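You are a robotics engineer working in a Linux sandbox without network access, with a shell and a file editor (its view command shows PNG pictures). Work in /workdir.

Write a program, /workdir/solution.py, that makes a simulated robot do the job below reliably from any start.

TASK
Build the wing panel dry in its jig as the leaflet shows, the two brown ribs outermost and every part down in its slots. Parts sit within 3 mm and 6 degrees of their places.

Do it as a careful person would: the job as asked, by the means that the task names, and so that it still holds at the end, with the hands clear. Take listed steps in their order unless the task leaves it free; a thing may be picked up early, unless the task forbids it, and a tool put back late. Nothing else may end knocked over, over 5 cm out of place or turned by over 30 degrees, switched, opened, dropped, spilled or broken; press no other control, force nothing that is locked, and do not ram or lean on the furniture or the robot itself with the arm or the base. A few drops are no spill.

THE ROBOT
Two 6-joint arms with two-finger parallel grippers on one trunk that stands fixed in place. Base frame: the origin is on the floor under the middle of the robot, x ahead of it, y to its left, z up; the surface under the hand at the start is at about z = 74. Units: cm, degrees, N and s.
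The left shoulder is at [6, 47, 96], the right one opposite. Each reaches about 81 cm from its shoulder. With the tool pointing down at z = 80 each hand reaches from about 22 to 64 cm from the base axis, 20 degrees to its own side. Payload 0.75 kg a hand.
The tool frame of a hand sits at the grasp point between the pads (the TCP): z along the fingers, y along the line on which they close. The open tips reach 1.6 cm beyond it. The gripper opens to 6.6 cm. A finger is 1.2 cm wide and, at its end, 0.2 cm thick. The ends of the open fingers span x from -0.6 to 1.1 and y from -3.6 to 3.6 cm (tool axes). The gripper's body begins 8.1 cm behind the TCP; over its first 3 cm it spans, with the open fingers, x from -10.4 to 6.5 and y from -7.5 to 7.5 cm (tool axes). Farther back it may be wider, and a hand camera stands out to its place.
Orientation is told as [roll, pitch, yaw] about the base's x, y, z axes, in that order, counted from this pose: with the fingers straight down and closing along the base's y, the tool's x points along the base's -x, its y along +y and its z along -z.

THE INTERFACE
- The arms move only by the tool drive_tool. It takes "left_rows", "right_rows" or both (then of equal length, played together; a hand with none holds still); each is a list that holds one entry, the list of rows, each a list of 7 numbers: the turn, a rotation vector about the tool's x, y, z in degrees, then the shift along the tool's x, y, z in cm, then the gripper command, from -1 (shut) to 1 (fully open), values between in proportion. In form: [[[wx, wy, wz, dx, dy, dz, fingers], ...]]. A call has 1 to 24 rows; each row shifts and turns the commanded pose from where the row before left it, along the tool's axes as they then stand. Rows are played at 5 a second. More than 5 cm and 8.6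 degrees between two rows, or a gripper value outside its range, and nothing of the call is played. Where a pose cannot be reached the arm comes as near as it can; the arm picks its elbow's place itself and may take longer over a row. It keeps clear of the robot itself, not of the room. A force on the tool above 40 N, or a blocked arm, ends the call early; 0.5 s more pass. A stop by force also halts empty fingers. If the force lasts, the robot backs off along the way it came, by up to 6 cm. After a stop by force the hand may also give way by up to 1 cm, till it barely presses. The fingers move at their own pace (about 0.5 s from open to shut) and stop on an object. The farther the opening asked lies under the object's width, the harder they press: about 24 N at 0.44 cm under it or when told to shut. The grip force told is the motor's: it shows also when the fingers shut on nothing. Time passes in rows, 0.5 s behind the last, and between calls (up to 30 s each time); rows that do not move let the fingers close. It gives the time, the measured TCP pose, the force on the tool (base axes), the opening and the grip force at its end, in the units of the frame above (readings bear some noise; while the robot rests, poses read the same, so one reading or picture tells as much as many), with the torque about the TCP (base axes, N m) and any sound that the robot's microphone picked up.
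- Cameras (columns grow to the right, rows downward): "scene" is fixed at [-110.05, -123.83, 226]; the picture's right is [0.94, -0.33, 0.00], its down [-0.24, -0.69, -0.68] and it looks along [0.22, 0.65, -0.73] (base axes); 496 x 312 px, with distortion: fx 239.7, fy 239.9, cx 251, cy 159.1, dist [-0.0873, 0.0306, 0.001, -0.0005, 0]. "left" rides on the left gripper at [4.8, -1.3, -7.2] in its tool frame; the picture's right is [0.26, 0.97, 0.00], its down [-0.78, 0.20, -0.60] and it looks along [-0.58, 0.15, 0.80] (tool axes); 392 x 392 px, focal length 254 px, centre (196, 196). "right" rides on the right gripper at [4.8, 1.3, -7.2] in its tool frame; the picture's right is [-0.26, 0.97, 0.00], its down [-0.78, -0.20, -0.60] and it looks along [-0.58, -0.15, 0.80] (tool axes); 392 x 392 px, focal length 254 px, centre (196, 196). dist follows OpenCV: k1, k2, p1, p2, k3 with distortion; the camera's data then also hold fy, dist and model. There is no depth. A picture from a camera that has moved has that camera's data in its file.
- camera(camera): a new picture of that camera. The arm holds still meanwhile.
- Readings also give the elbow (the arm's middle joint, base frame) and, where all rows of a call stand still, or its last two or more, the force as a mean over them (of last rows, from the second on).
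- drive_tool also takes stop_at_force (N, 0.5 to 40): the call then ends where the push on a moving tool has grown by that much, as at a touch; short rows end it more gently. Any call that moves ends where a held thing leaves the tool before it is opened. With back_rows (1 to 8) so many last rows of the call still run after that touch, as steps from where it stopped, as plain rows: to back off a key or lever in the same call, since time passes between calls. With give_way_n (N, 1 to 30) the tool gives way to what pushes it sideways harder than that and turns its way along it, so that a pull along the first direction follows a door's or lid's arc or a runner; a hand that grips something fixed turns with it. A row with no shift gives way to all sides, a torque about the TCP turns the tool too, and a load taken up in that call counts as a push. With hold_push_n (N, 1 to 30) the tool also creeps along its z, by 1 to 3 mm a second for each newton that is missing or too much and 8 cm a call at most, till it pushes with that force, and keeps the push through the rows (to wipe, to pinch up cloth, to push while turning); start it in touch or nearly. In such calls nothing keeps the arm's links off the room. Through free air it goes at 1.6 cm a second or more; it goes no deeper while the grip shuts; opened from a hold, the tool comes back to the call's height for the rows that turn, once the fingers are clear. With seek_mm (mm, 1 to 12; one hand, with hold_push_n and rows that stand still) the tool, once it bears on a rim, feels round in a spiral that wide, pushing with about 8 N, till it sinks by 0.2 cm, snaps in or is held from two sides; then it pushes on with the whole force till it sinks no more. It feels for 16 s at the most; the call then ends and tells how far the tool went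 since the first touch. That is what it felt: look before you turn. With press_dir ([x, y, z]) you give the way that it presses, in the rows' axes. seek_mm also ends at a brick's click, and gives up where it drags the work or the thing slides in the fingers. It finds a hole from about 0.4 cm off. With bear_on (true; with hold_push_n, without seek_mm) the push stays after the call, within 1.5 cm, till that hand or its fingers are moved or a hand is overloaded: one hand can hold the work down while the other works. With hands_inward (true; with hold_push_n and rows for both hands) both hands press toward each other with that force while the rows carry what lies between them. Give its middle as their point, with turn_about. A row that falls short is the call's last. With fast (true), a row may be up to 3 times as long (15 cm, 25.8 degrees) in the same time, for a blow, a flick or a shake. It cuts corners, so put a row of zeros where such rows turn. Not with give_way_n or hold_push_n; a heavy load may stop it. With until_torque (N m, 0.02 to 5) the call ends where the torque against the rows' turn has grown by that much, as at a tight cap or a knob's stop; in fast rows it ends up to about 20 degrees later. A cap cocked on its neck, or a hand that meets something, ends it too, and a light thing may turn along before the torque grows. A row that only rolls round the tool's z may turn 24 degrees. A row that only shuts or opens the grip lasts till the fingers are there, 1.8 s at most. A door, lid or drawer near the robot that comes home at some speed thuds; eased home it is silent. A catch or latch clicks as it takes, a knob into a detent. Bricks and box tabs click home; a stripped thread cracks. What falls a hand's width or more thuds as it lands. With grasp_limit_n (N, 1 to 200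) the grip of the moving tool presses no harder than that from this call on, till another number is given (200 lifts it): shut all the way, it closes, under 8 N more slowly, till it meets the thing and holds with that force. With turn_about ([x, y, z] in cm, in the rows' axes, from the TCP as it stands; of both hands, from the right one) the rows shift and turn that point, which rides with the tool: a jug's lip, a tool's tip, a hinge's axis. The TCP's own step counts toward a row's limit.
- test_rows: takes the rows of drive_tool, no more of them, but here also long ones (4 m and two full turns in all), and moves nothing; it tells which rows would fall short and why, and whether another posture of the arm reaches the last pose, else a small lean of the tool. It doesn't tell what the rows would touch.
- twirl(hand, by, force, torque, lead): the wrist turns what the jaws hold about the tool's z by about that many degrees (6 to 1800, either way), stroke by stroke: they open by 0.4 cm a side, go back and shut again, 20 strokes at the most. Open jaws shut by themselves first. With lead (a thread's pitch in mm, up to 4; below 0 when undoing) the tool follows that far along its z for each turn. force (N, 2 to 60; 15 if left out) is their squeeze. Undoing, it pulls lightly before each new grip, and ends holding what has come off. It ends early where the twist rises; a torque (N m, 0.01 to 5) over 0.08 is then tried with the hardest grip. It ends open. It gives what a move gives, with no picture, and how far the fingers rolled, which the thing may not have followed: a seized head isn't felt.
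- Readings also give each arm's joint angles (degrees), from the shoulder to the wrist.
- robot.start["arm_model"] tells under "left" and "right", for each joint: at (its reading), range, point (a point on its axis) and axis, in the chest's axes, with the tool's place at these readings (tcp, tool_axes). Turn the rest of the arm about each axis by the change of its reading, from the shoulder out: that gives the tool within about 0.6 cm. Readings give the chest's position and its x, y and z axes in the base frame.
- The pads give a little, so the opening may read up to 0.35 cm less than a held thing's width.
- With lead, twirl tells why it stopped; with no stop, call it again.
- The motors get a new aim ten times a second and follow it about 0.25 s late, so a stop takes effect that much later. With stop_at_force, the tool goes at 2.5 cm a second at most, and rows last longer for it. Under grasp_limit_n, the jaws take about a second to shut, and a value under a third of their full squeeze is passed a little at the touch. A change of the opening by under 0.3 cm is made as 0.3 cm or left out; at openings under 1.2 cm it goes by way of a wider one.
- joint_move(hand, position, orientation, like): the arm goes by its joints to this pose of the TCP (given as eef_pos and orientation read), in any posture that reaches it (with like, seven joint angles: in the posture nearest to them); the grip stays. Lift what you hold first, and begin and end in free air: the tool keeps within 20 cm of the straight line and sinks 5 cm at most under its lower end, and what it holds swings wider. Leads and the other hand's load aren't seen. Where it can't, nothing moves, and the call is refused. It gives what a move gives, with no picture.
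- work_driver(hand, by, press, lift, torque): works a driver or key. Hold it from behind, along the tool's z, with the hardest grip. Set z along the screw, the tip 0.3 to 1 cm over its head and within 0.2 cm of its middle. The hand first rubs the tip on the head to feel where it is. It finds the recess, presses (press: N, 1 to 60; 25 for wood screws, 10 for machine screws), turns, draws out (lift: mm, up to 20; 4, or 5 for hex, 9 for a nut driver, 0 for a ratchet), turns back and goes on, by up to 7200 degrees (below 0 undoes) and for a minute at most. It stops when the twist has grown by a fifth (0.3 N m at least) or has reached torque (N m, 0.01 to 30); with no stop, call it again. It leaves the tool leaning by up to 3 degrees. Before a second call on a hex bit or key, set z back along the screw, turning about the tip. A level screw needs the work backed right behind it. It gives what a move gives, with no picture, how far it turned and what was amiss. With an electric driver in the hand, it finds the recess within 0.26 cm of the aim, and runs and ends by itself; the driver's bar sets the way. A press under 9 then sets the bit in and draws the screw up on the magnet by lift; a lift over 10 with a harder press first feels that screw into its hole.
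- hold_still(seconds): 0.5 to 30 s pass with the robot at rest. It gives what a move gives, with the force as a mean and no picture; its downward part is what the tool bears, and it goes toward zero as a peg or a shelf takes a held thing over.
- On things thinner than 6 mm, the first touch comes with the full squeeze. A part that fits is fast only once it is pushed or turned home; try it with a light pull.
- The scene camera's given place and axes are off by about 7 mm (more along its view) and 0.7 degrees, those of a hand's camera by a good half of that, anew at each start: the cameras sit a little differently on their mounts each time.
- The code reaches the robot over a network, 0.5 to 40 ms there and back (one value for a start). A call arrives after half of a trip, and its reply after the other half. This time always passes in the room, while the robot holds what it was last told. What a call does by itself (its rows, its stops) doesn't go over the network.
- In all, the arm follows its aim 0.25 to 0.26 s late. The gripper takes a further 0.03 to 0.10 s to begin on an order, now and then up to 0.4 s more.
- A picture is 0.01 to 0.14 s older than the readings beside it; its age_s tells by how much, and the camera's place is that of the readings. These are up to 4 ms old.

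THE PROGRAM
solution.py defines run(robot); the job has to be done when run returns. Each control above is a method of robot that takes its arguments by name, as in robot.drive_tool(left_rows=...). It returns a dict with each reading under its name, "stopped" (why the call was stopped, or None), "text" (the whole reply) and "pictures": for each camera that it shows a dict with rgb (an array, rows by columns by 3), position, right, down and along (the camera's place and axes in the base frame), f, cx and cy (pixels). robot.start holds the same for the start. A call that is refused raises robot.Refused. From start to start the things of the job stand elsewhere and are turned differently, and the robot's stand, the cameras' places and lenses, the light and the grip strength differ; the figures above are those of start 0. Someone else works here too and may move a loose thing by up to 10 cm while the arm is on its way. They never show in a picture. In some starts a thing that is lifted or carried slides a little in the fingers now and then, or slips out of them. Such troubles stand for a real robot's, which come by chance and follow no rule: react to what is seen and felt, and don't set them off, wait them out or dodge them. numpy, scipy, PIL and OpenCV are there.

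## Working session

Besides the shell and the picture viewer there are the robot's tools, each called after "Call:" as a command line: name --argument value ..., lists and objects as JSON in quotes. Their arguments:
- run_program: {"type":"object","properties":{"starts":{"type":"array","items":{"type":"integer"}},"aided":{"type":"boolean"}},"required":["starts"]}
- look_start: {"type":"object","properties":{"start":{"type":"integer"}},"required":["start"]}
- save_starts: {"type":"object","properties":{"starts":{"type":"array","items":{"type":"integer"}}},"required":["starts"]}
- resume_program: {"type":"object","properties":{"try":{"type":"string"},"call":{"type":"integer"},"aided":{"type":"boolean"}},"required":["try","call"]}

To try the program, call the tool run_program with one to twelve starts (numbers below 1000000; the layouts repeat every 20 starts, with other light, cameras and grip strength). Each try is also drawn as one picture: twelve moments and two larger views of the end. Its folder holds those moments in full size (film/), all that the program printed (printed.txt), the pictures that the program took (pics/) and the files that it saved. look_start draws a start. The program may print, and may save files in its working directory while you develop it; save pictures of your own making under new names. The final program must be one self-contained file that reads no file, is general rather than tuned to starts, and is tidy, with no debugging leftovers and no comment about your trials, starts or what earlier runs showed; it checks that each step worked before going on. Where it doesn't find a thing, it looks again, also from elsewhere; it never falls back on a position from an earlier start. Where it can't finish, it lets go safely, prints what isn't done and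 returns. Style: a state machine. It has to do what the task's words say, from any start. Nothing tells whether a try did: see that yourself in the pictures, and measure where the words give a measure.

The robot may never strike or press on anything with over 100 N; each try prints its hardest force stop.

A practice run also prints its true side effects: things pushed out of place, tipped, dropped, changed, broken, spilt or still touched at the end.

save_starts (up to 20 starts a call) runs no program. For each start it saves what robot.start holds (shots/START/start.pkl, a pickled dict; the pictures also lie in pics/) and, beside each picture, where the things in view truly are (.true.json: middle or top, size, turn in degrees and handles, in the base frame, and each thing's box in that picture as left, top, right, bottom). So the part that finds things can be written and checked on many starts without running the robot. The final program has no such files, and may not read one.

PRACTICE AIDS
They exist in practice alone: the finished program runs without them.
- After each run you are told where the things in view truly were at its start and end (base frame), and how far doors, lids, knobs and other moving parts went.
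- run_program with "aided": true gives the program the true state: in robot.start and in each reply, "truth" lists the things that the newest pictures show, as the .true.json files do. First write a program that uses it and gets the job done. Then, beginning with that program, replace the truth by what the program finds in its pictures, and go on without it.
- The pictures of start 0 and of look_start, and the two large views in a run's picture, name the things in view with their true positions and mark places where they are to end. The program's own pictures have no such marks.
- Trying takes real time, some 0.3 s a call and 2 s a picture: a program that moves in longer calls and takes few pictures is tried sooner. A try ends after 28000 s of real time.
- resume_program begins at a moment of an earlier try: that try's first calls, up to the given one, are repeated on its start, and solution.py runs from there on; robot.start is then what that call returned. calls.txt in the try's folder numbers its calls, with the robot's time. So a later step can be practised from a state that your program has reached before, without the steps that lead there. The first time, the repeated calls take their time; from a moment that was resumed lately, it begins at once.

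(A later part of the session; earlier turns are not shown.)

```bash
cd /workdir && cat src/10_frames.py src/20_shapes.py
```

```text
"""Builds the wing panel dry in its jig, with two arms and their hand cameras.

The fixed jig serves to calibrate both arms. Every thing is found by matching
its shape against the pictures, and a state machine then carries the parts
into the jig in the leaflet's order. Units: cm, degrees and N.
"""
from collections import namedtuple
from itertools import product

import cv2
import numpy as np
from scipy.spatial import cKDTree
from scipy.spatial.transform import Rotation

cv2.setNumThreads(1)
RANDOM = np.random.default_rng(1)
TABLE_Z = 74.0
HANDS = ("right", "left")
SIDE = {"left": 1, "right": -1}


# ---------------------------------------------------------------- frames
# A frame is a 4 x 4 matrix, or a stack of them. A twist is a shift in cm
# followed by a rotation vector in degrees.

def shift(x=0.0, y=0.0, z=0.0):
    origin = np.stack(np.broadcast_arrays(x, y, z), -1)
    frame = np.tile(np.eye(4), origin.shape[:-1] + (1, 1))
    frame[..., :3, 3] = origin
    return frame


def turn(axis, degrees):
    i, j = {"x": (1, 2), "y": (2, 0), "z": (0, 1)}[axis]
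    angle = np.radians(degrees)
    frame = np.tile(np.eye(4), np.shape(angle) + (1, 1))
    frame[..., i, i] = frame[..., j, j] = np.cos(angle)
    frame[..., j, i] = np.sin(angle)
    frame[..., i, j] = -np.sin(angle)
    return frame


def inverse(frame):
    result = frame.copy()
    result[..., :3, :3] = np.swapaxes(frame[..., :3, :3], -1, -2)
    result[..., :3, 3:] = -result[..., :3, :3] @ frame[..., :3, 3:]
    return result


def apply(frame, points):
    points = np.asarray(points, float)
    origin = frame[..., :3, 3] if points.ndim == 1 else frame[..., None, :3, 3]
    return points @ np.swapaxes(frame[..., :3, :3], -1, -2) + origin


def from_twist(twist):
    twist = np.asarray(twist, float)
    frame = shift(twist[..., 0], twist[..., 1], twist[..., 2])
    frame[..., :3, :3] = Rotation.from_rotvec(twist[..., 3:], degrees=True).as_matrix()
    return frame


def twist_between(start, end):
    """The twist, in the axes of start, that leads to end."""
    step = inverse(start) @ end
    rotation = Rotation.from_matrix(step[..., :3, :3]).as_rotvec(degrees=True)
    return np.concatenate([step[..., :3, 3], rotation], -1)


def adjoint(frame):
    """Carries a small twist from a frame's own axes into those of its parent."""
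    matrix = np.zeros(frame.shape[:-2] + (6, 6))
    matrix[..., :3, :3] = matrix[..., 3:, 3:] = frame[..., :3, :3]
    matrix[..., :3, 3:] = np.radians(np.cross(frame[..., :3, 3:], frame[..., :3, :3], axis=-2))
    return matrix


def carried(covariance, matrix):
    return matrix @ covariance @ np.swapaxes(matrix, -1, -2)


def spread(*deviations):
    return np.diag(np.square(deviations))


def norm(vectors):
    return np.linalg.norm(vectors, axis=-1)


def heading(frame):
    return np.degrees(np.arctan2(-frame[0, 1], frame[1, 1]))


# ---------------------------------------------------------------- kinematics

UPPER_ARM, FOREARM, WRIST_TO_TCP = np.hypot(6, 30), 30.0, 19.97
ELBOW_OFFSET = np.degrees(np.arctan2(6, 30))
JOINT_LOW = np.array([-100, -60, 24, -125, 10, -172])
JOINT_HIGH = np.array([120, 68.5, 150, 125, 108, 172])
DOWN = turn("y", 180)
CAMERA_MOUNT = {"left": from_twist([4.8, -1.3, -7.2, -31.18, -23.96, 72.45]),
                "right": from_twist([4.8, 1.3, -7.2, -25.71, -33.38, 100.83])}


def shoulder(hand):
    return shift(6, 47 * SIDE[hand], 96)


def forward(hand, joints):
    """The tool frame that the robot reads at these six joint angles."""
    q = np.moveaxis(np.asarray(joints, float), -1, 0)
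    sign = -SIDE[hand]
    return (shoulder(hand) @ turn("z", sign * q[0])
            @ turn("y", q[1] + ELBOW_OFFSET) @ shift(z=UPPER_ARM)
            @ turn("y", q[2] - ELBOW_OFFSET) @ shift(z=FOREARM)
            @ turn("z", sign * q[3]) @ turn("y", q[4]) @ turn("z", sign * q[5])
            @ shift(z=WRIST_TO_TCP))


def backward(hand, tool):
    """The joint angles for a tool frame; the arm is stretched where it is out of reach."""
    sign = -SIDE[hand]
    wrist = inverse(shoulder(hand)) @ tool @ shift(z=-WRIST_TO_TCP)
    x, y, z = np.moveaxis(wrist[..., :3, 3], -1, 0)
    cosine = (x * x + y * y + z * z - UPPER_ARM ** 2 - FOREARM ** 2) / (2 * UPPER_ARM * FOREARM)
    bend = np.arccos(np.clip(cosine, -1, 1))
    azimuth = np.arctan2(y, x)
    lift = (np.arctan2(np.hypot(x, y), z)
            - np.arctan2(FOREARM * np.sin(bend), UPPER_ARM + FOREARM * np.cos(bend)))
    m = turn("y", -np.degrees(lift + bend)) @ turn("z", -np.degrees(azimuth)) @ wrist
    angles = np.stack([sign * azimuth, lift, bend,
                       sign * np.arctan2(m[..., 1, 2], m[..., 0, 2]),
                       np.arccos(np.clip(m[..., 2, 2], -1, 1)),
                       sign * np.arctan2(m[..., 2, 1], -m[..., 2, 0])], -1)
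    return np.degrees(angles) + [0, -ELBOW_OFFSET, ELBOW_OFFSET, 0, 0, 0]


def joint_room(joints):
    """Degrees left to the nearest joint limit; below zero where a pose is not to be used."""
    return np.minimum(joints - JOINT_LOW, JOINT_HIGH - joints).min(-1)


class Calibration:
    """Where the hands and their cameras truly are, learnt from pictures of the jig.

    Each arm has 18 errors: of the camera's mount, of its joint readings and of
    its shoulder. The last three values are the place of the jig.
    """

    ARM_DEVIATION = [0.3, 0.3, 0.55] + [0.5] * 3 + [0.7] * 3 + [2.5] * 3 + [0.7, 0.4, 0.5] + [0.5] * 3
    SLICE = {"left": slice(0, 18), "right": slice(18, 36)}
    PICTURE_NOISE = spread(0.025, 0.025, 0.025, 0.06, 0.06, 0.06)

    def __init__(self):
        self.prior = spread(*self.ARM_DEVIATION * 2, 10, 10, 10)
        self.forget()

    def forget(self):
        self.covariance = self.prior
        self.expected = np.zeros(39)
        self.values = np.zeros(39)
        self.sightings = []

    def base(self, hand, values):
        mounted = shoulder(hand)
        return mounted @ from_twist(values[self.SLICE[hand]][12:]) @ inverse(mounted)

    def tool(self, hand, joints, values=None):
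        values = self.values if values is None else values
        return self.base(hand, values) @ forward(hand, joints + values[self.SLICE[hand]][6:12])

    def joints(self, hand, tool):
        nominal = inverse(self.base(hand, self.values)) @ tool
        return backward(hand, nominal) - self.values[self.SLICE[hand]][6:12]

    def mount(self, hand, values=None):
        values = self.values if values is None else values
        return CAMERA_MOUNT[hand] @ from_twist(values[self.SLICE[hand]][:6])

    def camera(self, hand, joints, values=None):
        return self.tool(hand, joints, values) @ self.mount(hand, values)

    def jig(self, values=None):
        x, y, yaw = (self.values if values is None else values)[36:]
        return shift(x, y, TABLE_Z) @ turn("z", yaw)

    def guess_jig(self, pose):
        self.values[36:] = self.expected[36:] = pose[0, 3], pose[1, 3], heading(pose)

    def jig_in_camera(self, hand, joints, values=None):
        return inverse(self.camera(hand, joints, values)) @ self.jig(values)

    def jacobian(self, hand, joints):
        """How the jig's frame in a picture moves with each of the values."""
        now = self.jig_in_camera(hand, joints)
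        columns = np.zeros(now.shape[:-2] + (6, 39))
        for k in np.r_[self.SLICE[hand], 36:39]:
            moved = self.jig_in_camera(hand, joints, self.values + 0.01 * np.eye(39)[k])
            columns[..., k] = twist_between(now, moved) / 0.01
        return columns

    def picture_noise(self, hand, joints):
        return carried(self.PICTURE_NOISE, adjoint(inverse(self.jig_in_camera(hand, joints))))

    def doubt(self, hand, joints):
        """The covariance of the jig's frame as this camera should see it."""
        return (carried(self.covariance, self.jacobian(hand, joints))
                + self.picture_noise(hand, joints))

    def learn(self, hand, joints, seen, covariance):
        """Takes in the jig's frame as seen in one picture, and solves for all values anew."""
        weight = np.linalg.inv(covariance + self.picture_noise(hand, joints))
        self.sightings.append((hand, joints, seen, weight, self.jacobian(hand, joints)))
        for patience in (np.inf, 60, 20):
            normal = np.linalg.inv(self.prior)
            pull = normal @ (self.expected - self.values)
            for hand, joints, seen, weight, jacobian in self.sightings:
                miss = twist_between(self.jig_in_camera(hand, joints), seen)
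                trust = 1 / max(1.0, miss @ weight @ miss / patience)
                normal += trust * jacobian.T @ weight @ jacobian
                pull += trust * jacobian.T @ weight @ miss
            self.covariance = np.linalg.inv(normal)
            self.values = self.values + self.covariance @ pull

    def count(self, hand):
        return sum(sighting[0] == hand for sighting in self.sightings)


# ---------------------------------------------------------------- shapes
# A thing's x runs from the wing's nose to its tail, y along the span and z up
# from its underside.

COLOURS = dict(
    table=(119, 98, 69), plate=(178, 187, 186), rail=(140, 148, 147), block=(118, 135, 148),
    mark=(50, 58, 125), label=(190, 168, 50), white=(220, 226, 223), ply=(178, 168, 130),
    burnt=(80, 62, 52), green=(100, 165, 115), lime=(108, 175, 128), foam=(155, 192, 209),
    brown=(100, 74, 54), dark_brown=(64, 52, 46), rack=(66, 72, 76), blue=(56, 80, 132),
    tray=(192, 188, 150), carbon=(52, 54, 55), spruce=(200, 158, 100), grey=(80, 84, 84),
    balsa=(225, 222, 195), finger=(60, 62, 62))
STATIONS = np.arange(-15, 16, 5)
MAIN_X, REAR_X = -4.0, 3.5
PLATE_Z, RAIL_Z = 1.15, 2.15


class Shape:
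    """A body of flat faces, each of one colour."""

    def __init__(self):
        self.vertices, self.faces, self.paints = [], [], []

    def add_face(self, corners, paint):
        self.faces.append(np.array(corners))
        self.paints.append(paint)

    def loft(self, rings, paint, end_paint=None, skinned=False):
        """Joins polygons of equal corner count. If skinned, the outer bands have the end paint."""
        rings = np.array(rings, float)
        area = np.cross(rings[0], np.roll(rings[0], -1, 0)).sum(0)
        if area @ (rings[-1] - rings[0]).mean(0) < 0:
            rings = rings[:, ::-1]
        index = len(self.vertices) + np.arange(rings.size // 3).reshape(rings.shape[:2])
        following = np.roll(index, -1, 1)
        self.vertices += list(rings.reshape(-1, 3))
        for k in range(len(rings) - 1):
            for corners in zip(index[k], following[k], following[k + 1], index[k + 1]):
                self.add_face(corners, end_paint if skinned and k in (0, len(rings) - 2) else paint)
        self.add_face(index[0, ::-1], end_paint or paint)
        self.add_face(index[-1], end_paint or paint)
        return self

    def box(self, xs, ys, zs, paint, chamfer=0.0):
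        (x0, x1), (y0, y1) = sorted(xs), sorted(ys)
        levels = [(zs[0], 0), (zs[1] - chamfer, 0)] + [(zs[1], chamfer)] * (chamfer > 0)
        return self.loft([[(x0 + c, y0 + c, z), (x1 - c, y0 + c, z), (x1 - c, y1 - c, z),
                           (x0 + c, y1 - c, z)] for z, c in levels], paint)

    def bar(self, profile, length, paint, end_paint=None):
        rings = [[(x, y, z) for x, z in profile] for y in (-length / 2, length / 2)]
        return self.loft(rings, paint, end_paint)

    def decal(self, corners, paint):
        index = len(self.vertices) + np.arange(len(corners))
        self.vertices += list(np.array(corners, float))
        self.add_face(index, paint)
        return self

    def patch(self, x, y, z, width, length, paint):
        return self.decal([(x + a * width / 2, y + b * length / 2, z + 0.01)
                           for a, b in ((-1, -1), (1, -1), (1, 1), (-1, 1))], paint)

    def include(self, other, pose):
        first = len(self.vertices)
        self.vertices += list(apply(pose, other.vertices))
        for face, paint in zip(other.faces, other.paints):
            self.add_face(face + first, paint)
        return self

    def finish(self):
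        self.vertices = np.array(self.vertices)
        areas = np.array([np.cross(self.vertices[f], self.vertices[np.roll(f, -1)]).sum(0) / 2
                          for f in self.faces])
        self.areas = norm(areas)
        self.normals = areas / self.areas[:, None]
        self.anchors = np.array([face[0] for face in self.faces])
        self.colours = np.array([COLOURS[paint] for paint in self.paints], np.float32)
        self.low, self.high = self.vertices.min(0), self.vertices.max(0)
        self.centre = (self.low + self.high) / 2
        owners = {}
        for k, face in enumerate(self.faces):
            for pair in zip(face, np.roll(face, -1)):
                owners.setdefault(tuple(sorted(pair)), []).append(k)
        self.edges = np.array(list(owners))
        self.edge_faces = np.array([(faces[0], faces[-1]) for faces in owners.values()])
        self.gentle = ((self.normals[self.edge_faces].prod(1).sum(1) > 0.78)
                       & (np.ptp(self.edge_faces, axis=1) > 0)
                       & (np.ptp(self.colours[self.edge_faces], axis=1) == 0).all(1))
        return self

    def outline(self, step):
        """Points along all edges, about one in each cube of that size."""
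        points = np.concatenate([np.linspace(a, b, int(2 * norm(b - a) / step) + 2)
                                 for a, b in self.vertices[self.edges]])
        points = points[np.argsort(-norm(points - self.centre))]
        return points[np.unique(np.floor((points - self.centre) / step), axis=0,
                                return_index=True)[1]]

    def scatter(self, face, count):
        """Random points on one face."""
        corners = self.vertices[self.faces[face]]
        normal = self.normals[face]
        flat = np.delete(np.arange(3), np.abs(normal).argmax())
        contour = corners[:, flat].astype(np.float32)
        points = RANDOM.uniform(corners.min(0), corners.max(0), (4 * count, 3))
        axis = np.abs(normal).argmax()
        points[:, axis] -= (points - corners[0]) @ normal / normal[axis]
        inside = [cv2.pointPolygonTest(contour, tuple(p), False) >= 0 for p in points[:, flat]]
        return points[inside][:count]


def circle(x, z, radius, corners):
    angles = np.arange(corners) * 2 * np.pi / corners
    return np.c_[x + radius * np.cos(angles), z + radius * np.sin(angles)]


def notch(x, half_width, floor, before, after, chamfer):
    """The corners of a chamfered slot in an edge; the chamfer's sign leads into the material."""
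    wide = half_width + abs(chamfer)
    return [(x - wide, before), (x - half_width, before + chamfer), (x - half_width, floor),
            (x + half_width, floor), (x + half_width, after + chamfer), (x + wide, after)]


def jig_shape():
    shape = Shape().box((-11.05, 11.05), (-19.5, 19.5), (0, PLATE_Z), "plate")
    shape.patch(-10.43, 0, PLATE_Z, 1.27, 4, "white")
    for x in (MAIN_X, REAR_X):
        shape.box((x - 1.08, x + 1.08), (-18.42, 18.42), (PLATE_Z, RAIL_Z), "rail")
        for y in STATIONS:
            shape.patch(x, y, RAIL_Z, 2.16, 0.14, "mark")
        for end in (-1, 1):
            shape.loft([[(x + a, end * b, z) for a, b in (
                (c - 1.08, 16.2 + c), (-0.27 - c, 16.2 + c), (-0.27 - c, 17.53 + c),
                (0.27 + c, 17.53 + c), (0.27 + c, 16.2 + c), (1.08 - c, 16.2 + c),
                (1.08 - c, 18.42 - c), (c - 1.08, 18.42 - c))]
                for z, c in ((RAIL_Z, 0), (3.44, 0), (3.69, 0.25))], "block")
    for end in (-1, 1):
        shape.patch(-0.26, end * 7.5, PLATE_Z, 1.16, 3.55, "label")
        cradle, stop = (end * 11.4, end * 13.6), (end * 15.41, end * 16.61)
        for walls, stop_xs, top in (((-10.14, -9.54, -7.68, -7.07), (-9.35, -7.88), 3.36),
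                                    ((5.08, 5.69, 9.56, 10.16), (5.89, 9.36), 2.86)):
            shape.box(walls[::3], cradle, (PLATE_Z, RAIL_Z), "block")
            shape.box(walls[:2], cradle, (RAIL_Z, top), "block", 0.2)
            shape.box(walls[2:], cradle, (RAIL_Z, top), "block", 0.2)
            shape.box(stop_xs, stop, (PLATE_Z, top), "block", 0.2)
    return shape


def spar_shape(height, floor, edge_paint, face_paint):
    profile = [(17.5, height), (17.5, 0), (-17.5, 0), (-17.5, height)]
    for y in STATIONS:
        profile += notch(y, 0.33, floor, height, height, -0.18)
    rings = [[(x, y, z) for y, z in profile] for x in (-0.25, 0.25)]
    return Shape().loft(rings, edge_paint, face_paint)


def rib_shape(edge_paint, face_paint, layers):
    bottom = ([(-6.65, 0)] + notch(-3.0, 0.28, 1.47, 0, 0, 0.15)
              + notch(4.5, 0.28, 0.96, 0, 0, 0.15) + [(6.65, 0)])
    top = ([(-6.65, 2.31)] + notch(-5.09, 0.52, 1.66, 2.69, 2.9, -0.15)
           + [(-2.7, 3.03), (-1.2, 2.94), (0.3, 2.78)]
           + notch(2.47, 0.33, 1.57, 2.43, 2.28, -0.15) + [(4.8, 1.84), (6.65, 1.31)])
    shape = Shape().loft([[(x, y, z) for x, z in bottom + top[::-1]] for y in layers],
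                         edge_paint, face_paint, len(layers) > 2)
    for side in (-1, 1):
        hole = circle(0, 0, 1, 10)[::-side] * [0.9, 0.58] + [-0.3, 1.38]
        shape.decal(np.insert(hole, 1, 0.31 * side, 1), edge_paint)
    return shape


def servo_shape():
    return (Shape().box((-3.4, 3.4), (-2.1, 2.1), (0, 0.25), "tray")
            .box((-2.59, 0.59), (-0.6, 0.6), (0.25, 0.5), "blue")
            .box((-2.17, 0.17), (-0.6, 0.6), (0.5, 2.41), "blue")
            .box((-1.92, -0.1), (-0.25, 0.25), (2.72, 2.9), "white"))


def rib_holder_shape():
    shape = Shape().box((-6.6, 6.6), (-11.76, 11.76), (0, 0.58), "rack")
    for y in 3.5 * np.arange(-3, 4):
        for end in (-1, 1):
            for side in (-1, 1):
                shape.box((end * 4.86, end * 6.24), (y + side * 0.32, y + side * 0.89),
                          (0.58, 1.44), "rack", 0.15)
    return shape


def spar_holder_shape():
    shape = Shape().box((-3.18, 3.18), (-13.48, 13.48), (0, 0.58), "rack")
    for x in (-2, 2):
        for end in (-1, 1):
            for side in (-1, 1):
                shape.box((x + side * 0.28, x + side * 0.88), (end * 11.49, end * 13.48),
                          (0.58, 1.69), "rack", 0.2)
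    return shape


def strip_holder_shape():
    shape = Shape().box((-9.8, 9.8), (-1.5, 1.5), (0, 0.4), "rack")
    shape.box((-1.5, 1.5), (-9, 9), (0, 0.4), "rack")
    for ys in ((-11, -9), (9, 11)):
        shape.box((-9.8, 9.8), ys, (0, 1.4), "rack")
        for xs in ((7.25, 7.65), (8.75, 9.15)):
            shape.box(xs, ys, (1.4, 2.0), "rack")
    return shape


def table_shape():
    """The table top in the jig's axes, without the stretch behind the jig where the leaflet stands."""
    corners = [(-26, -109), (44, -109), (44, -22), (12, -22), (12, 25), (44, 25), (44, 51), (-26, 51)]
    return Shape().decal([(x, y, -0.01) for x, y in corners], "table")


def finger_shape():
    """The finger on the tool's +y side, with the hand shut."""
    sections = ((1.6, -0.15, 0.87, 0, 0.08), (-3.9, -2.2, 2.15, 0.42, 2.1),
                (-5.2, -2.7, 3.1, 0.52, 2.6), (-7.5, -2.0, 2.3, 0.7, 2.6))
    return Shape().loft([[(x0, y0, z), (x1, y0, z), (x1, y1, z), (x0, y1, z)]
                         for z, x0, x1, y0, y1 in sections], "finger")


def hand_shape():
    """All of the hand behind the fingers: rail, camera, housing and wrist."""
    return (Shape().box((-1.9, 2.1), (-7.6, 7.6), (-10.2, -7.5), "finger")
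            .box((4.3, 6.6), (-2.5, 2.5), (-9.3, -7.0), "finger")
            .bar([(-9.6, -9.1), (-11.2, -12.2), (-7.3, -14.3), (-3.5, -13), (-3.5, -11)],
                 5.4, "finger")
            .box((-3.6, 3.6), (-3.6, 3.6), (-23, -10.2), "finger"))


NOSE_PROFILE = [(0.9, 0), (0.9, 2.29), (0.1, 1.89), (-0.5, 1.43), (-0.82, 1.03), (-0.9, 0.71),
                (-0.8, 0.33), (-0.55, 0.08), (-0.1, 0)]
SHAPES = {kind: shape.finish() for kind, shape in {
    "table": table_shape(),
    "jig": jig_shape(),
    "spar holder": spar_holder_shape(),
    "rib holder": rib_holder_shape(),
    "strip holder": strip_holder_shape(),
    "main spar": spar_shape(2.9, 1.38, "burnt", "ply"),
    "rear spar": spar_shape(1.8, 0.89, "lime", "green"),
    "end rib": rib_shape("dark_brown", "brown", (-0.3, 0.3)),
    "foam rib": rib_shape("foam", "ply", (-0.3, -0.21, 0.21, 0.3)),
    "servo mount": servo_shape(),
    "carbon tube": Shape().bar(circle(0, 0.5, 0.5, 12), 32.6, "carbon"),
    "stringer": Shape().box((-0.3, 0.3), (-16.3, 16.3), (0, 0.8), "spruce"),
    "leading edge": Shape().bar(NOSE_PROFILE, 30.6, "grey"),
    "trailing edge": Shape().bar([(-1.9, 0), (1.9, 0), (1.9, 0.26), (-1.9, 1.28)], 30.6, "balsa"),
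    "finger": finger_shape(),
    "hand": hand_shape(),
}.items()}
FINGER_POINTS = SHAPES["finger"].outline(0.35)
FINGER_POINTS = FINGER_POINTS[(FINGER_POINTS[:, 2] > -2.5) | (np.arange(len(FINGER_POINTS)) % 4 == 0)]
BODY_POINTS = SHAPES["hand"].outline(2.0)


def both_fingers(points, opening):
    points = points + np.multiply.outer(opening, [[0, 0.5, 0]])
    return np.concatenate([points, points * [1, -1, 1]], -2)


def hand_items(tool, opening):
    mirrored = np.diag([1.0, -1, 1, 1])
    return [(SHAPES["hand"], tool), (SHAPES["finger"], tool @ shift(y=opening / 2)),
            (SHAPES["finger"], tool @ mirrored @ shift(y=opening / 2))]
```

```bash
cd /workdir && cat src/30_vision.py
```

```text
# ---------------------------------------------------------------- vision

SIZE, FOCAL, MIDDLE, NEAR = 392, 254.4, 195.5, 0.8
RAY = ((np.arange(SIZE) - MIDDLE) / FOCAL).astype(np.float32)
TONE_AXES = np.array([[1 / 3, 1 / 3, 1 / 3], [1.2, 0, -1.2], [-1, 2, -1]], np.float32).T
SHAPE_ERROR, SHARP_FROM = 0.04, 4.0
Fit = namedtuple("Fit", "pose score count covariance")


def project(points):
    return points[..., :2] / np.maximum(points[..., 2:], 1e-3) * FOCAL + MIDDLE


def tone(colours):
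    """Brightness and two hues on a log scale, so that steps do not depend on the exposure."""
    return np.log(np.maximum(colours, 0) + 10) @ TONE_AXES


def shade(upness):
    return 0.47 + 0.53 * np.clip(upness, -0.3, 1)


def sample(image, pixels):
    grid = pixels.reshape(len(pixels), -1, 2).astype(np.float32)
    values = cv2.remap(image, grid, None, cv2.INTER_LINEAR, borderMode=cv2.BORDER_REPLICATE)
    return values.reshape(pixels.shape[:-1] + image.shape[2:])


def clip_near(corners):
    kept = []
    for a, b in zip(corners, np.roll(corners, -1, 0)):
        if a[2] >= NEAR:
            kept.append(a)
        if (a[2] >= NEAR) != (b[2] >= NEAR):
            kept.append(a + (b - a) * (NEAR - a[2]) / (b[2] - a[2]))
    return np.array(kept)


def finger_mask(mount, opening, margin):
    """The pixels that the hand's own fingers may cover."""
    mask = np.zeros((SIZE, SIZE), np.uint8)
    for points in np.split(both_fingers(FINGER_POINTS, opening), 2):
        points = apply(inverse(mount), points[points[:, 2] > -5.6])
        hull = cv2.convexHull(np.round(project(points[points[:, 2] > NEAR])).astype(np.int32))
        cv2.fillPoly(mask, [hull], 1)
        cv2.polylines(mask, [hull], True, 1, 2 * margin + 1)
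    return mask > 0


class Picture:
    def __init__(self, rgb, hand, joints, opening, calibration):
        self.rgb, self.intruders, self.correction = np.asarray(rgb, np.float32), [], np.eye(4)
        self.hand, self.joints, self.opening, self.calibration = hand, joints, opening, calibration

    @property
    def camera(self):
        return self.calibration.camera(self.hand, self.joints) @ self.correction

    def hidden(self):
        margin = 5 if self.calibration.count(self.hand) > 3 else 16
        return finger_mask(self.calibration.mount(self.hand), self.opening, margin)


class Drawing:
    """What a picture would show of some shapes."""

    def __init__(self, picture, items=()):
        self.picture, self.hidden = picture, picture.hidden()
        self.camera = picture.camera
        self.nearness = np.zeros((SIZE, SIZE), np.float32)
        self.face = np.zeros((SIZE, SIZE), np.int32)
        self.planes, self.colours, self.upness = [np.zeros(3)], [np.full(3, 110, np.float32)], [0.0]
        for shape, pose in items:
            self.draw(shape, pose)

    def with_shape(self, shape, pose):
        other = object.__new__(Drawing)
        other.picture, other.hidden, other.camera = self.picture, self.hidden, self.camera
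        other.nearness, other.face = self.nearness.copy(), self.face.copy()
        other.planes, other.colours, other.upness = self.planes[:], self.colours[:], self.upness[:]
        other.draw(shape, pose)
        return other

    def draw(self, shape, pose):
        local = inverse(self.camera) @ pose
        vertices = apply(local, shape.vertices)
        normals = shape.normals @ local[:3, :3].T
        offsets = (normals * vertices[shape.anchors]).sum(1)
        upness = shape.normals @ pose[2, :3]
        colours = shape.colours * shade(upness)[:, None].astype(np.float32)
        for k in np.flatnonzero(offsets < -1e-6):
            corners = vertices[shape.faces[k]]
            if corners[:, 2].min() < NEAR:
                corners = clip_near(corners)
                if len(corners) < 3:
                    continue
            pixels = project(corners)
            x0, y0 = np.maximum(np.floor(pixels.min(0)), 0).astype(int)
            x1, y1 = np.minimum(np.ceil(pixels.max(0)) + 1, SIZE).astype(int)
            if x1 <= x0 or y1 <= y0:
                continue
            cover = np.zeros((y1 - y0, x1 - x0), np.uint8)
            cv2.fillPoly(cover, [np.round((pixels - (x0, y0)) * 16).astype(np.int32)], 1, 8, 4)
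            plane = (normals[k] / offsets[k]).astype(np.float32)
            nearness = np.minimum(plane[0] * RAY[x0:x1] + (plane[1] * RAY[y0:y1] + plane[2])[:, None],
                                  np.float32(1 / corners[:, 2].min()))
            window = np.s_[y0:y1, x0:x1]
            front = (cover > 0) & (nearness > self.nearness[window])
            self.nearness[window][front] = nearness[front]
            self.face[window][front] = len(self.planes)
            self.planes.append(plane)
            self.colours.append(colours[k])
            self.upness.append(upness[k])

    def image(self):
        return np.array(self.colours)[self.face]

    def visible_edges(self, shape, pose, step=3.5):
        """Points on the shape's edges, if it were added: place, edge, normal, the step in tone
        across them, and by how much shadows and sheen may lower or raise that step."""
        points, edges, normals = edge_points(shape, inverse(self.camera) @ pose, step)
        if not len(points):
            return points, edges, normals, np.zeros((0, 3)), np.zeros((0, 2))
        drawing, pixels = self.with_shape(shape, pose), project(points)
        sides = pixels[:, None] + np.array([-1, 1])[:, None] * normals[:, None] * 1.2
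        x, y = np.moveaxis(np.clip(np.round(sides).astype(int), 0, SIZE - 1), -1, 0)
        faces = drawing.face[y, x]
        own = faces >= len(self.planes)
        behind = ((np.array(drawing.planes)[faces] * points[:, None]).sum(2) - 1) * points[:, 2:]
        tones = tone(sample(cv2.GaussianBlur(drawing.image(), (0, 0), 0.7),
                            pixels[:, None] + np.array([-1.5, 1.5])[:, None] * normals[:, None]))
        steps = tones[:, 1] - tones[:, 0]
        keep = (own.any(1) & (behind < 0.06).any(1) & ~self.hidden[y, x].any(1)
                & (np.abs(pixels - MIDDLE) < MIDDLE - 4).all(1) & (norm(steps) > 0.12)
                & (norm(points) > SHARP_FROM))
        sideways = 1 - np.clip(np.array(drawing.upness)[faces], 0, 1)
        darker, brighter = 0.08 + np.maximum(0.45 * ~own, 0.15 * sideways), 0.08 + 0.4 * sideways
        slack = darker[:, ::-1] + brighter
        return points[keep], edges[keep], normals[keep], steps[keep], slack[keep]


def edge_points(shape, local, step):
    """Points at even pixel steps along the creases and outlines that lie within the picture."""
    vertices = apply(local, shape.vertices)
    facing = (shape.normals @ local[:3, :3].T * vertices[shape.anchors]).sum(1) < 0
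    facing = facing[shape.edge_faces].sum(1)
    a, b = vertices[shape.edges[(facing == 1) | (facing == 2) & ~shape.gentle].T]
    first, last, slope = np.zeros(len(a)), np.ones(len(a)), MIDDLE / FOCAL
    for plane in ((0, 0, 1, -NEAR), (1, 0, slope, 0), (-1, 0, slope, 0),
                  (0, 1, slope, 0), (0, -1, slope, 0)):
        at_a, at_b = a @ plane[:3] + plane[3], b @ plane[:3] + plane[3]
        crossing = at_a / np.where(at_a == at_b, 1e-9, at_a - at_b)
        first = np.where(at_a < 0, np.maximum(first, np.where(at_b < 0, 2, crossing)), first)
        last = np.where(at_b < 0, np.minimum(last, crossing), last)
    a, b = a + first[:, None] * (b - a), a + last[:, None] * (b - a)
    run = project(b) - project(a)
    length = np.where(last > first, norm(run), 0)
    counts = np.where(length > 1.8, np.maximum(1, (length - 1) // step), 0).astype(int)
    edge = np.repeat(np.arange(len(a)), counts)
    share = (np.arange(len(edge)) - (np.cumsum(counts) - counts)[edge] + 0.5) / counts[edge]
    a, b, run = a[edge], b[edge], run[edge] / length[edge, None]
    share = share * a[:, 2] / (share * a[:, 2] + (1 - share) * b[:, 2])
    return a + share[:, None] * (b - a), edge, run[:, ::-1] * [-1, 1]


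def find_steps(rgb, pixels, normals, expected, slack, radius):
    """Looks across each edge for its step in tone. Gives, for each pixel of the way, how alike
    the step there is, and the offsets and likenesses of the three best steps."""
    line = pixels[:, None] + np.arange(-radius - 2.5, radius + 3)[:, None] * normals[:, None]
    along = (normals[:, ::-1] * [1, -1])[:, None]
    profile = sum(sample(rgb, line + side * along) for side in (-1.2, 0, 1.2)) / 3
    tones = tone(profile)
    steps = tones[:, 4:-1] - tones[:, 1:-4]
    wanted = np.repeat(expected[:, None], steps.shape[1], 1)
    wanted[..., 0] += np.clip(steps[..., 0] - wanted[..., 0], -slack[:, :1], slack[:, 1:])
    likeness = 2 * (steps * wanted).sum(2) / ((steps ** 2 + wanted ** 2).sum(2) + 0.012)
    likeness = np.clip(likeness, 0, 1) ** 4
    slope = norm(profile[:, 2:-1] - profile[:, 1:-2] + 0.5 * (profile[:, 3:] - profile[:, :-3]))
    before, here, after = slope[:, :-2], slope[:, 1:-1], slope[:, 2:]
    peak = (here >= before) & (here > after)
    offsets = np.arange(-radius, radius + 1) + peak * 0.5 * (before - after) / np.minimum(
        before - 2 * here + after, -1e-6)
    best = np.argsort(-likeness * peak, 1)[:, :3]
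    return (likeness, np.take_along_axis(offsets, best, 1),
            np.take_along_axis(likeness * peak, best, 1))


def measure_edges(shape, pose, backdrops, radius):
    """For all visible edge points: how many share their edge, pixels per cm, pixels per twist
    of the shape, and the steps found."""
    rows = []
    for backdrop in backdrops:
        points, edges, normals, *looks = backdrop.visible_edges(shape, pose)
        if len(points):
            to_shape = inverse(pose) @ backdrop.camera
            gradient = np.c_[normals, -(normals * points[:, :2]).sum(1) / points[:, 2]]
            gradient = gradient * FOCAL / points[:, 2:] @ to_shape[:3, :3].T
            motion = np.c_[gradient, np.radians(np.cross(apply(to_shape, points), gradient))]
            rows.append((np.bincount(edges)[edges], FOCAL / points[:, 2], motion,
                         *find_steps(backdrop.picture.rgb, project(points), normals, *looks, radius)))
    return [np.concatenate(column) for column in zip(*rows)]


def best_jump(motion, likeness, covariance, radius):
    """The twist, drawn from the covariance, that brings most edges onto their steps."""
    likeness = cv2.dilate(likeness.astype(np.float32), np.ones((1, 3)))
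    likeness = cv2.GaussianBlur(likeness, (9, 1), radius / 15)
    chosen = RANDOM.permutation(len(motion))[:400]
    root, best = np.linalg.cholesky(covariance), np.zeros(6)
    for scale in (0.9, 0.45, 0.2, 0.1):
        twists = np.r_[[best], best + scale * RANDOM.standard_normal((2500, 6)) @ root.T]
        moved = np.round(twists @ motion[chosen].T).astype(int)
        found = likeness[chosen, np.clip(moved + radius, 0, 2 * radius)] * (np.abs(moved) < radius)
        best = twists[found.mean(1).argmax()]
    return best


def fit(shape, guess, covariance, backdrops, radius=0):
    """Moves a shape from the guess onto the edges in the pictures. The covariance, in the
    shape's axes, says how far it may be off; with a radius (pixels) it first searches that far."""
    pose, stiffness = guess, np.linalg.inv(covariance)
    if radius:
        edges = measure_edges(shape, pose, backdrops, radius)
        if edges:
            pose = pose @ from_twist(best_jump(edges[2], edges[3], covariance, radius))
    for reach, sharpness in ((10, 3.0), (5, 1.4), (4, 0.7), (4, 0.6))[radius == 0:]:
        edges = measure_edges(shape, pose, backdrops, reach)
        if not edges or len(edges[0]) < 8:
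            return Fit(guess, 0.0, 0, covariance)
        sharing, scale, motion, _, offsets, likeness = edges
        twist, so_far = np.zeros(6), twist_between(guess, pose)
        for width in np.geomspace(max(sharpness, reach / 3), sharpness, 6):
            widths = np.maximum(width, SHAPE_ERROR * scale)[:, None]
            weights = likeness * np.exp(-0.5 * ((offsets - (motion @ twist)[:, None]) / widths) ** 2)
            total = weights.sum(1)
            trust = total / (total + 0.08) / (max(width, 1) ** 2 + sharing * (SHAPE_ERROR * scale) ** 2)
            aim = (weights * offsets).sum(1) / (total + 1e-9)
            information = motion.T @ (motion * trust[:, None])
            twist = np.linalg.solve(information + stiffness,
                                    motion.T @ (trust * aim) - stiffness @ so_far)
        pose = pose @ from_twist(twist)
    return Fit(pose, weights.max(1).mean(), len(motion), np.linalg.inv(information + stiffness))


def misfit(difference):
    return np.minimum(((difference / np.float32([0.3, 0.13, 0.13])) ** 2).sum(-1), 9) / 9


def true_tones(backdrop):
    """The picture's tones without the camera's cast, and how ill the backdrop explains them."""
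    seen = tone(cv2.GaussianBlur(backdrop.picture.rgb, (0, 0), 0.8))
    error = seen - tone(backdrop.image())
    usable = error[~backdrop.hidden & (backdrop.face > 0)][::23]
    trials = usable[RANDOM.integers(len(usable), size=200)]
    support = (1 - misfit(1.5 * (usable[None] - trials[:, None]))).sum(1)
    support *= np.exp(-0.5 * ((trials / [0.35, 0.2, 0.2]) ** 2).sum(1))
    cast = usable[misfit(usable - trials[support.argmax()]) < 0.3].mean(0)
    return seen - cast, misfit(error - cast)


def colour_gains(backdrop, colours, width):
    """For each colour, how much better than the backdrop it explains each pixel.
    Even areas much wider than width (pixels), and all beyond the table, count for nothing."""
    seen, unexplained = true_tones(backdrop)
    gains = []
    for colour in colours:
        gain = (unexplained - misfit(seen - tone(np.float32(colour)))) * ~backdrop.hidden
        wide = cv2.morphologyEx(cv2.blur(gain, (3, 3)), cv2.MORPH_OPEN, np.ones((width, width)))
        gains.append((gain - np.maximum(wide, 0)) * (backdrop.face > 0))
    return np.array(gains, np.float32)


def in_sight(backdrop, points):
    """The pixels of some points, and whether they lie within the picture and behind no shape."""
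    seen = apply(inverse(backdrop.camera), points).astype(np.float32)
    pixels = project(seen)
    return pixels, ((np.abs(pixels - MIDDLE) < MIDDLE).all(-1) & (seen[..., 2] > NEAR)
                    & (sample(backdrop.nearness, pixels) * (seen[..., 2] - 0.6) < 1))


def edge_support(shape, pose, backdrops, stretch=1.0):
    """For points on the edges of a strip: their places along it, the numbers of their edges,
    and how clearly the pictures show them."""
    rows = [(np.zeros(0), np.zeros(0, int), np.zeros(0))]
    for k, backdrop in enumerate(backdrops):
        points, edges, normals, *looks = backdrop.visible_edges(shape, pose * [1, stretch, 1, 1], 1.0)
        if len(points):
            _, offsets, likeness = find_steps(backdrop.picture.rgb, project(points), normals, *looks, 4)
            rows.append((apply(inverse(pose) @ backdrop.camera, points)[:, 1], edges * len(backdrops) + k,
                         (likeness * np.exp(-0.5 * (offsets / 2) ** 2)).max(1)))
    return map(np.concatenate, zip(*rows))


def face_support(shape, pose, backdrop, along):
    """For places along a strip and beyond its ends: how well the picture there matches the
    strip's own faces next to the nearer end, in pixels for each cm."""
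    toward = apply(inverse(pose), backdrop.camera[:3, 3]) * [1, 0, 1]
    shares = np.maximum(shape.areas * (shape.normals @ toward), 0)
    middles = np.array([shape.vertices[face].mean(0) for face in shape.faces]) * [1, 0, 1]
    points = apply(pose, middles[:, None] + along[:, None] * [0, 1, 0])
    pixels, free = in_sight(backdrop, points)
    free &= sample(np.float32(backdrop.hidden), pixels) == 0
    seen, unexplained = (sample(image, pixels) for image in true_tones(backdrop))
    gains = np.zeros(free.shape)
    for k in np.flatnonzero(shares):
        for half in (free[k] & (along < 0), free[k] & (along > 0)):
            sure = half & (np.abs(np.abs(along) - shape.high[1] + 4) < 4)
            if sure.sum() > 10:
                unlike = misfit(seen[k, half] - np.median(seen[k, sure], 0))
                gains[k, half] = np.minimum(unexplained[k, half], 0.15) - unlike
    scale = np.minimum(FOCAL / norm(points - backdrop.camera[:3, 3]), 15)
    return shares @ (gains * scale) / (shares.sum() + 1e-9)


def find_ends(shape, match, backdrops, reach=10.0, step=0.1):
    """Moves the match of a strip along its length, to where its sides and faces stop and its
    ends show."""
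    half, slides = shape.high[1], np.arange(-reach, reach, step)
    along, edges, support = edge_support(shape, match.pose, backdrops, 1 + reach / half)
    within = np.abs(along) < half
    usual = (np.bincount(edges, support * within) / (np.bincount(edges, within) + 1))[edges]
    places = np.arange(-half - reach, half + reach, step) + step / 2
    faces = sum(face_support(shape, match.pose, backdrop, places) for backdrop in backdrops)
    lengthwise = (0.6 * (np.abs(along - slides[:, None]) < half) @ (usual * (support - usual / 2))
                  + 2.5 * step * (np.abs(places - slides[:, None]) < half) @ faces
                  - 0.5 * np.abs(slides) - 0.5 * (np.abs(slides) > 0.25))

    def worth(k):
        along, _, support = edge_support(shape, match.pose @ shift(y=slides[k]), backdrops)
        return lengthwise[k] + (support - 0.3)[np.abs(along) > half - 0.005].sum()

    slide = slides[max(np.argsort(-lengthwise)[:25], key=worth)]
    return fit(shape, match.pose @ shift(y=slide), match.covariance + spread(0, 0.2, 0, 0, 0, 0), backdrops)


def surface_spots(shape, lying, count=120):
    """Points spread over the faces that show from above, with their normals and colours."""
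    normals = shape.normals @ lying[:3, :3].T
    levels = np.round(np.clip(normals[:, 2], 0, 1) * 2) / 2
    colours = shape.colours * shade(levels)[:, None]
    paint = np.unique(colours, axis=0, return_inverse=True)[1]
    areas = shape.areas * (normals[:, 2] > -0.3)
    chance = areas * (1 + 2 * levels) / (np.bincount(paint, areas)[paint] + 1) ** 0.5
    drawn = np.searchsorted(np.cumsum(chance) / chance.sum(), (np.arange(count) + 0.5) / count)
    spots = [(point, face) for face, number in zip(*np.unique(drawn, return_counts=True))
             for point in shape.scatter(face, number)]
    faces = [face for _, face in spots]
    return apply(lying, [point for point, _ in spots]), normals[faces], list(map(tuple, colours[faces]))


class GainMaps:
    """How well the pictures bear out a colour at each cell of the level planes over an area."""

    CELL, LEVEL, SIDES = 0.33, 0.4, 8

    def __init__(self, backdrops, palette, width, area, reach):
        self.backdrops, self.palette, self.corner = backdrops, palette, np.array(area[0], float)
        self.cells = np.ceil((area[1] - self.corner) / self.CELL).astype(int)
        self.border = int(reach / self.CELL) + 2
        self.gains = [colour_gains(b, palette, int(min(width * FOCAL / (b.camera[2, 3] - TABLE_Z), 301)))
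                      for b in backdrops]
        self.planes, self.maps = {}, {}

    def plane(self, level):
        """For each picture: where it shows the cells of that level, and the directions toward it."""
        if level not in self.planes:
            x, y = np.meshgrid(*(start + self.CELL * np.arange(-self.border, count + self.border)
                                 for start, count in zip(self.corner, self.cells)), indexing="ij")
            points = np.stack([x, y, np.full_like(x, TABLE_Z + level * self.LEVEL)], -1)
            views, cover = [], 0.7
            for backdrop in self.backdrops:
                pixels, free = in_sight(backdrop, points)
                toward = backdrop.camera[:3, 3] - points
                toward *= (free / norm(toward))[..., None]
                cover += toward[..., 2] * sample(np.float32(~backdrop.hidden), pixels)
                views.append((pixels, toward))
            self.planes[level] = [(pixels, np.float32(toward / cover[..., None])) for pixels, toward in views]
        return self.planes[level]

    def of(self, colour, level, side):
        """The map for a face that looks toward one of the sides, or up if the side is -1."""
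        key = colour, level, side
        if key not in self.maps:
            facing = np.float32([0, 0, 1] if side < 0 else turn("z", 360 * side / self.SIDES)[:3, 0])
            self.maps[key] = sum(sample(gains[colour], pixels) * np.maximum(toward @ facing, 0)
                                 for gains, (pixels, toward) in zip(self.gains, self.plane(level)))
        return self.maps[key]

    def peaks(self, points, normals, paint, count):
        """The best scores, and their places in the area, for coloured points that move as one."""
        steps = np.round(points / [self.CELL, self.CELL, self.LEVEL]).astype(int)
        sides = np.round(np.arctan2(normals[:, 1], normals[:, 0]) * self.SIDES / 2 / np.pi) % self.SIDES
        total, (rows, columns) = np.zeros(self.cells, np.float32), self.cells.tolist()
        for (i, j, level), side, colour in zip((steps + [self.border, self.border, 0]).tolist(),
                                               np.where(normals[:, 2] < 0.5, sides, -1).tolist(), paint):
            total += self.of(colour, level, side)[i:i + rows, j:j + columns]
        cells = np.argwhere((total >= cv2.dilate(total, np.ones((7, 7)))) & (total > 0))
        scores = total[tuple(cells.T)]
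        return [(scores[k], self.corner + self.CELL * cells[k]) for k in np.argsort(-scores)[:count]]


def distinct(shape, candidates, count):
    """The best of some scored poses, with at most two of them in the same place."""
    kept, corners = [], [shape.low, shape.high]
    for score, pose in sorted(candidates, key=lambda candidate: -candidate[0]):
        apart = [norm(apply(pose, corners) - apply(other, corners)).max() for _, other in kept]
        if min(apart, default=9) > 1.6 and sum(distance < 4 for distance in apart) < 2:
            kept.append((score, pose))
        if len(kept) == count:
            break
    return kept


def search(shape, lyings, backdrops, heights, area, count, width=9.0):
    """The likeliest poses of a shape by its colours, out of all places in the area (two corners)
    and all headings. It lies in one of the lyings (frames), at one of the heights over the table."""
    spots = [surface_spots(shape, lying) for lying in lyings]
    palette = sorted({colour for _, _, colours in spots for colour in colours})
    reach = max(norm(points[:, :2]).max() for points, _, _ in spots)
    maps = GainMaps(backdrops, palette, width, area, reach)
    each, found = count if len(lyings) == 1 else 3, []
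    for lying, (points, normals, colours) in zip(lyings, spots):
        paint, candidates = [palette.index(colour) for colour in colours], []
        for turned in turn("z", np.linspace(0, 360, 2 * int(reach * 4.5), endpoint=False)):
            for height in heights:
                peaks = maps.peaks(apply(turned, points) + [0, 0, height], apply(turned, normals), paint, each)
                candidates += [(score, shift(*place, TABLE_Z + height) @ turned @ lying)
                               for score, place in peaks]
        found += distinct(shape, candidates, each)
    return [pose for _, pose in sorted(found, key=lambda candidate: -candidate[0])[:count]]
```

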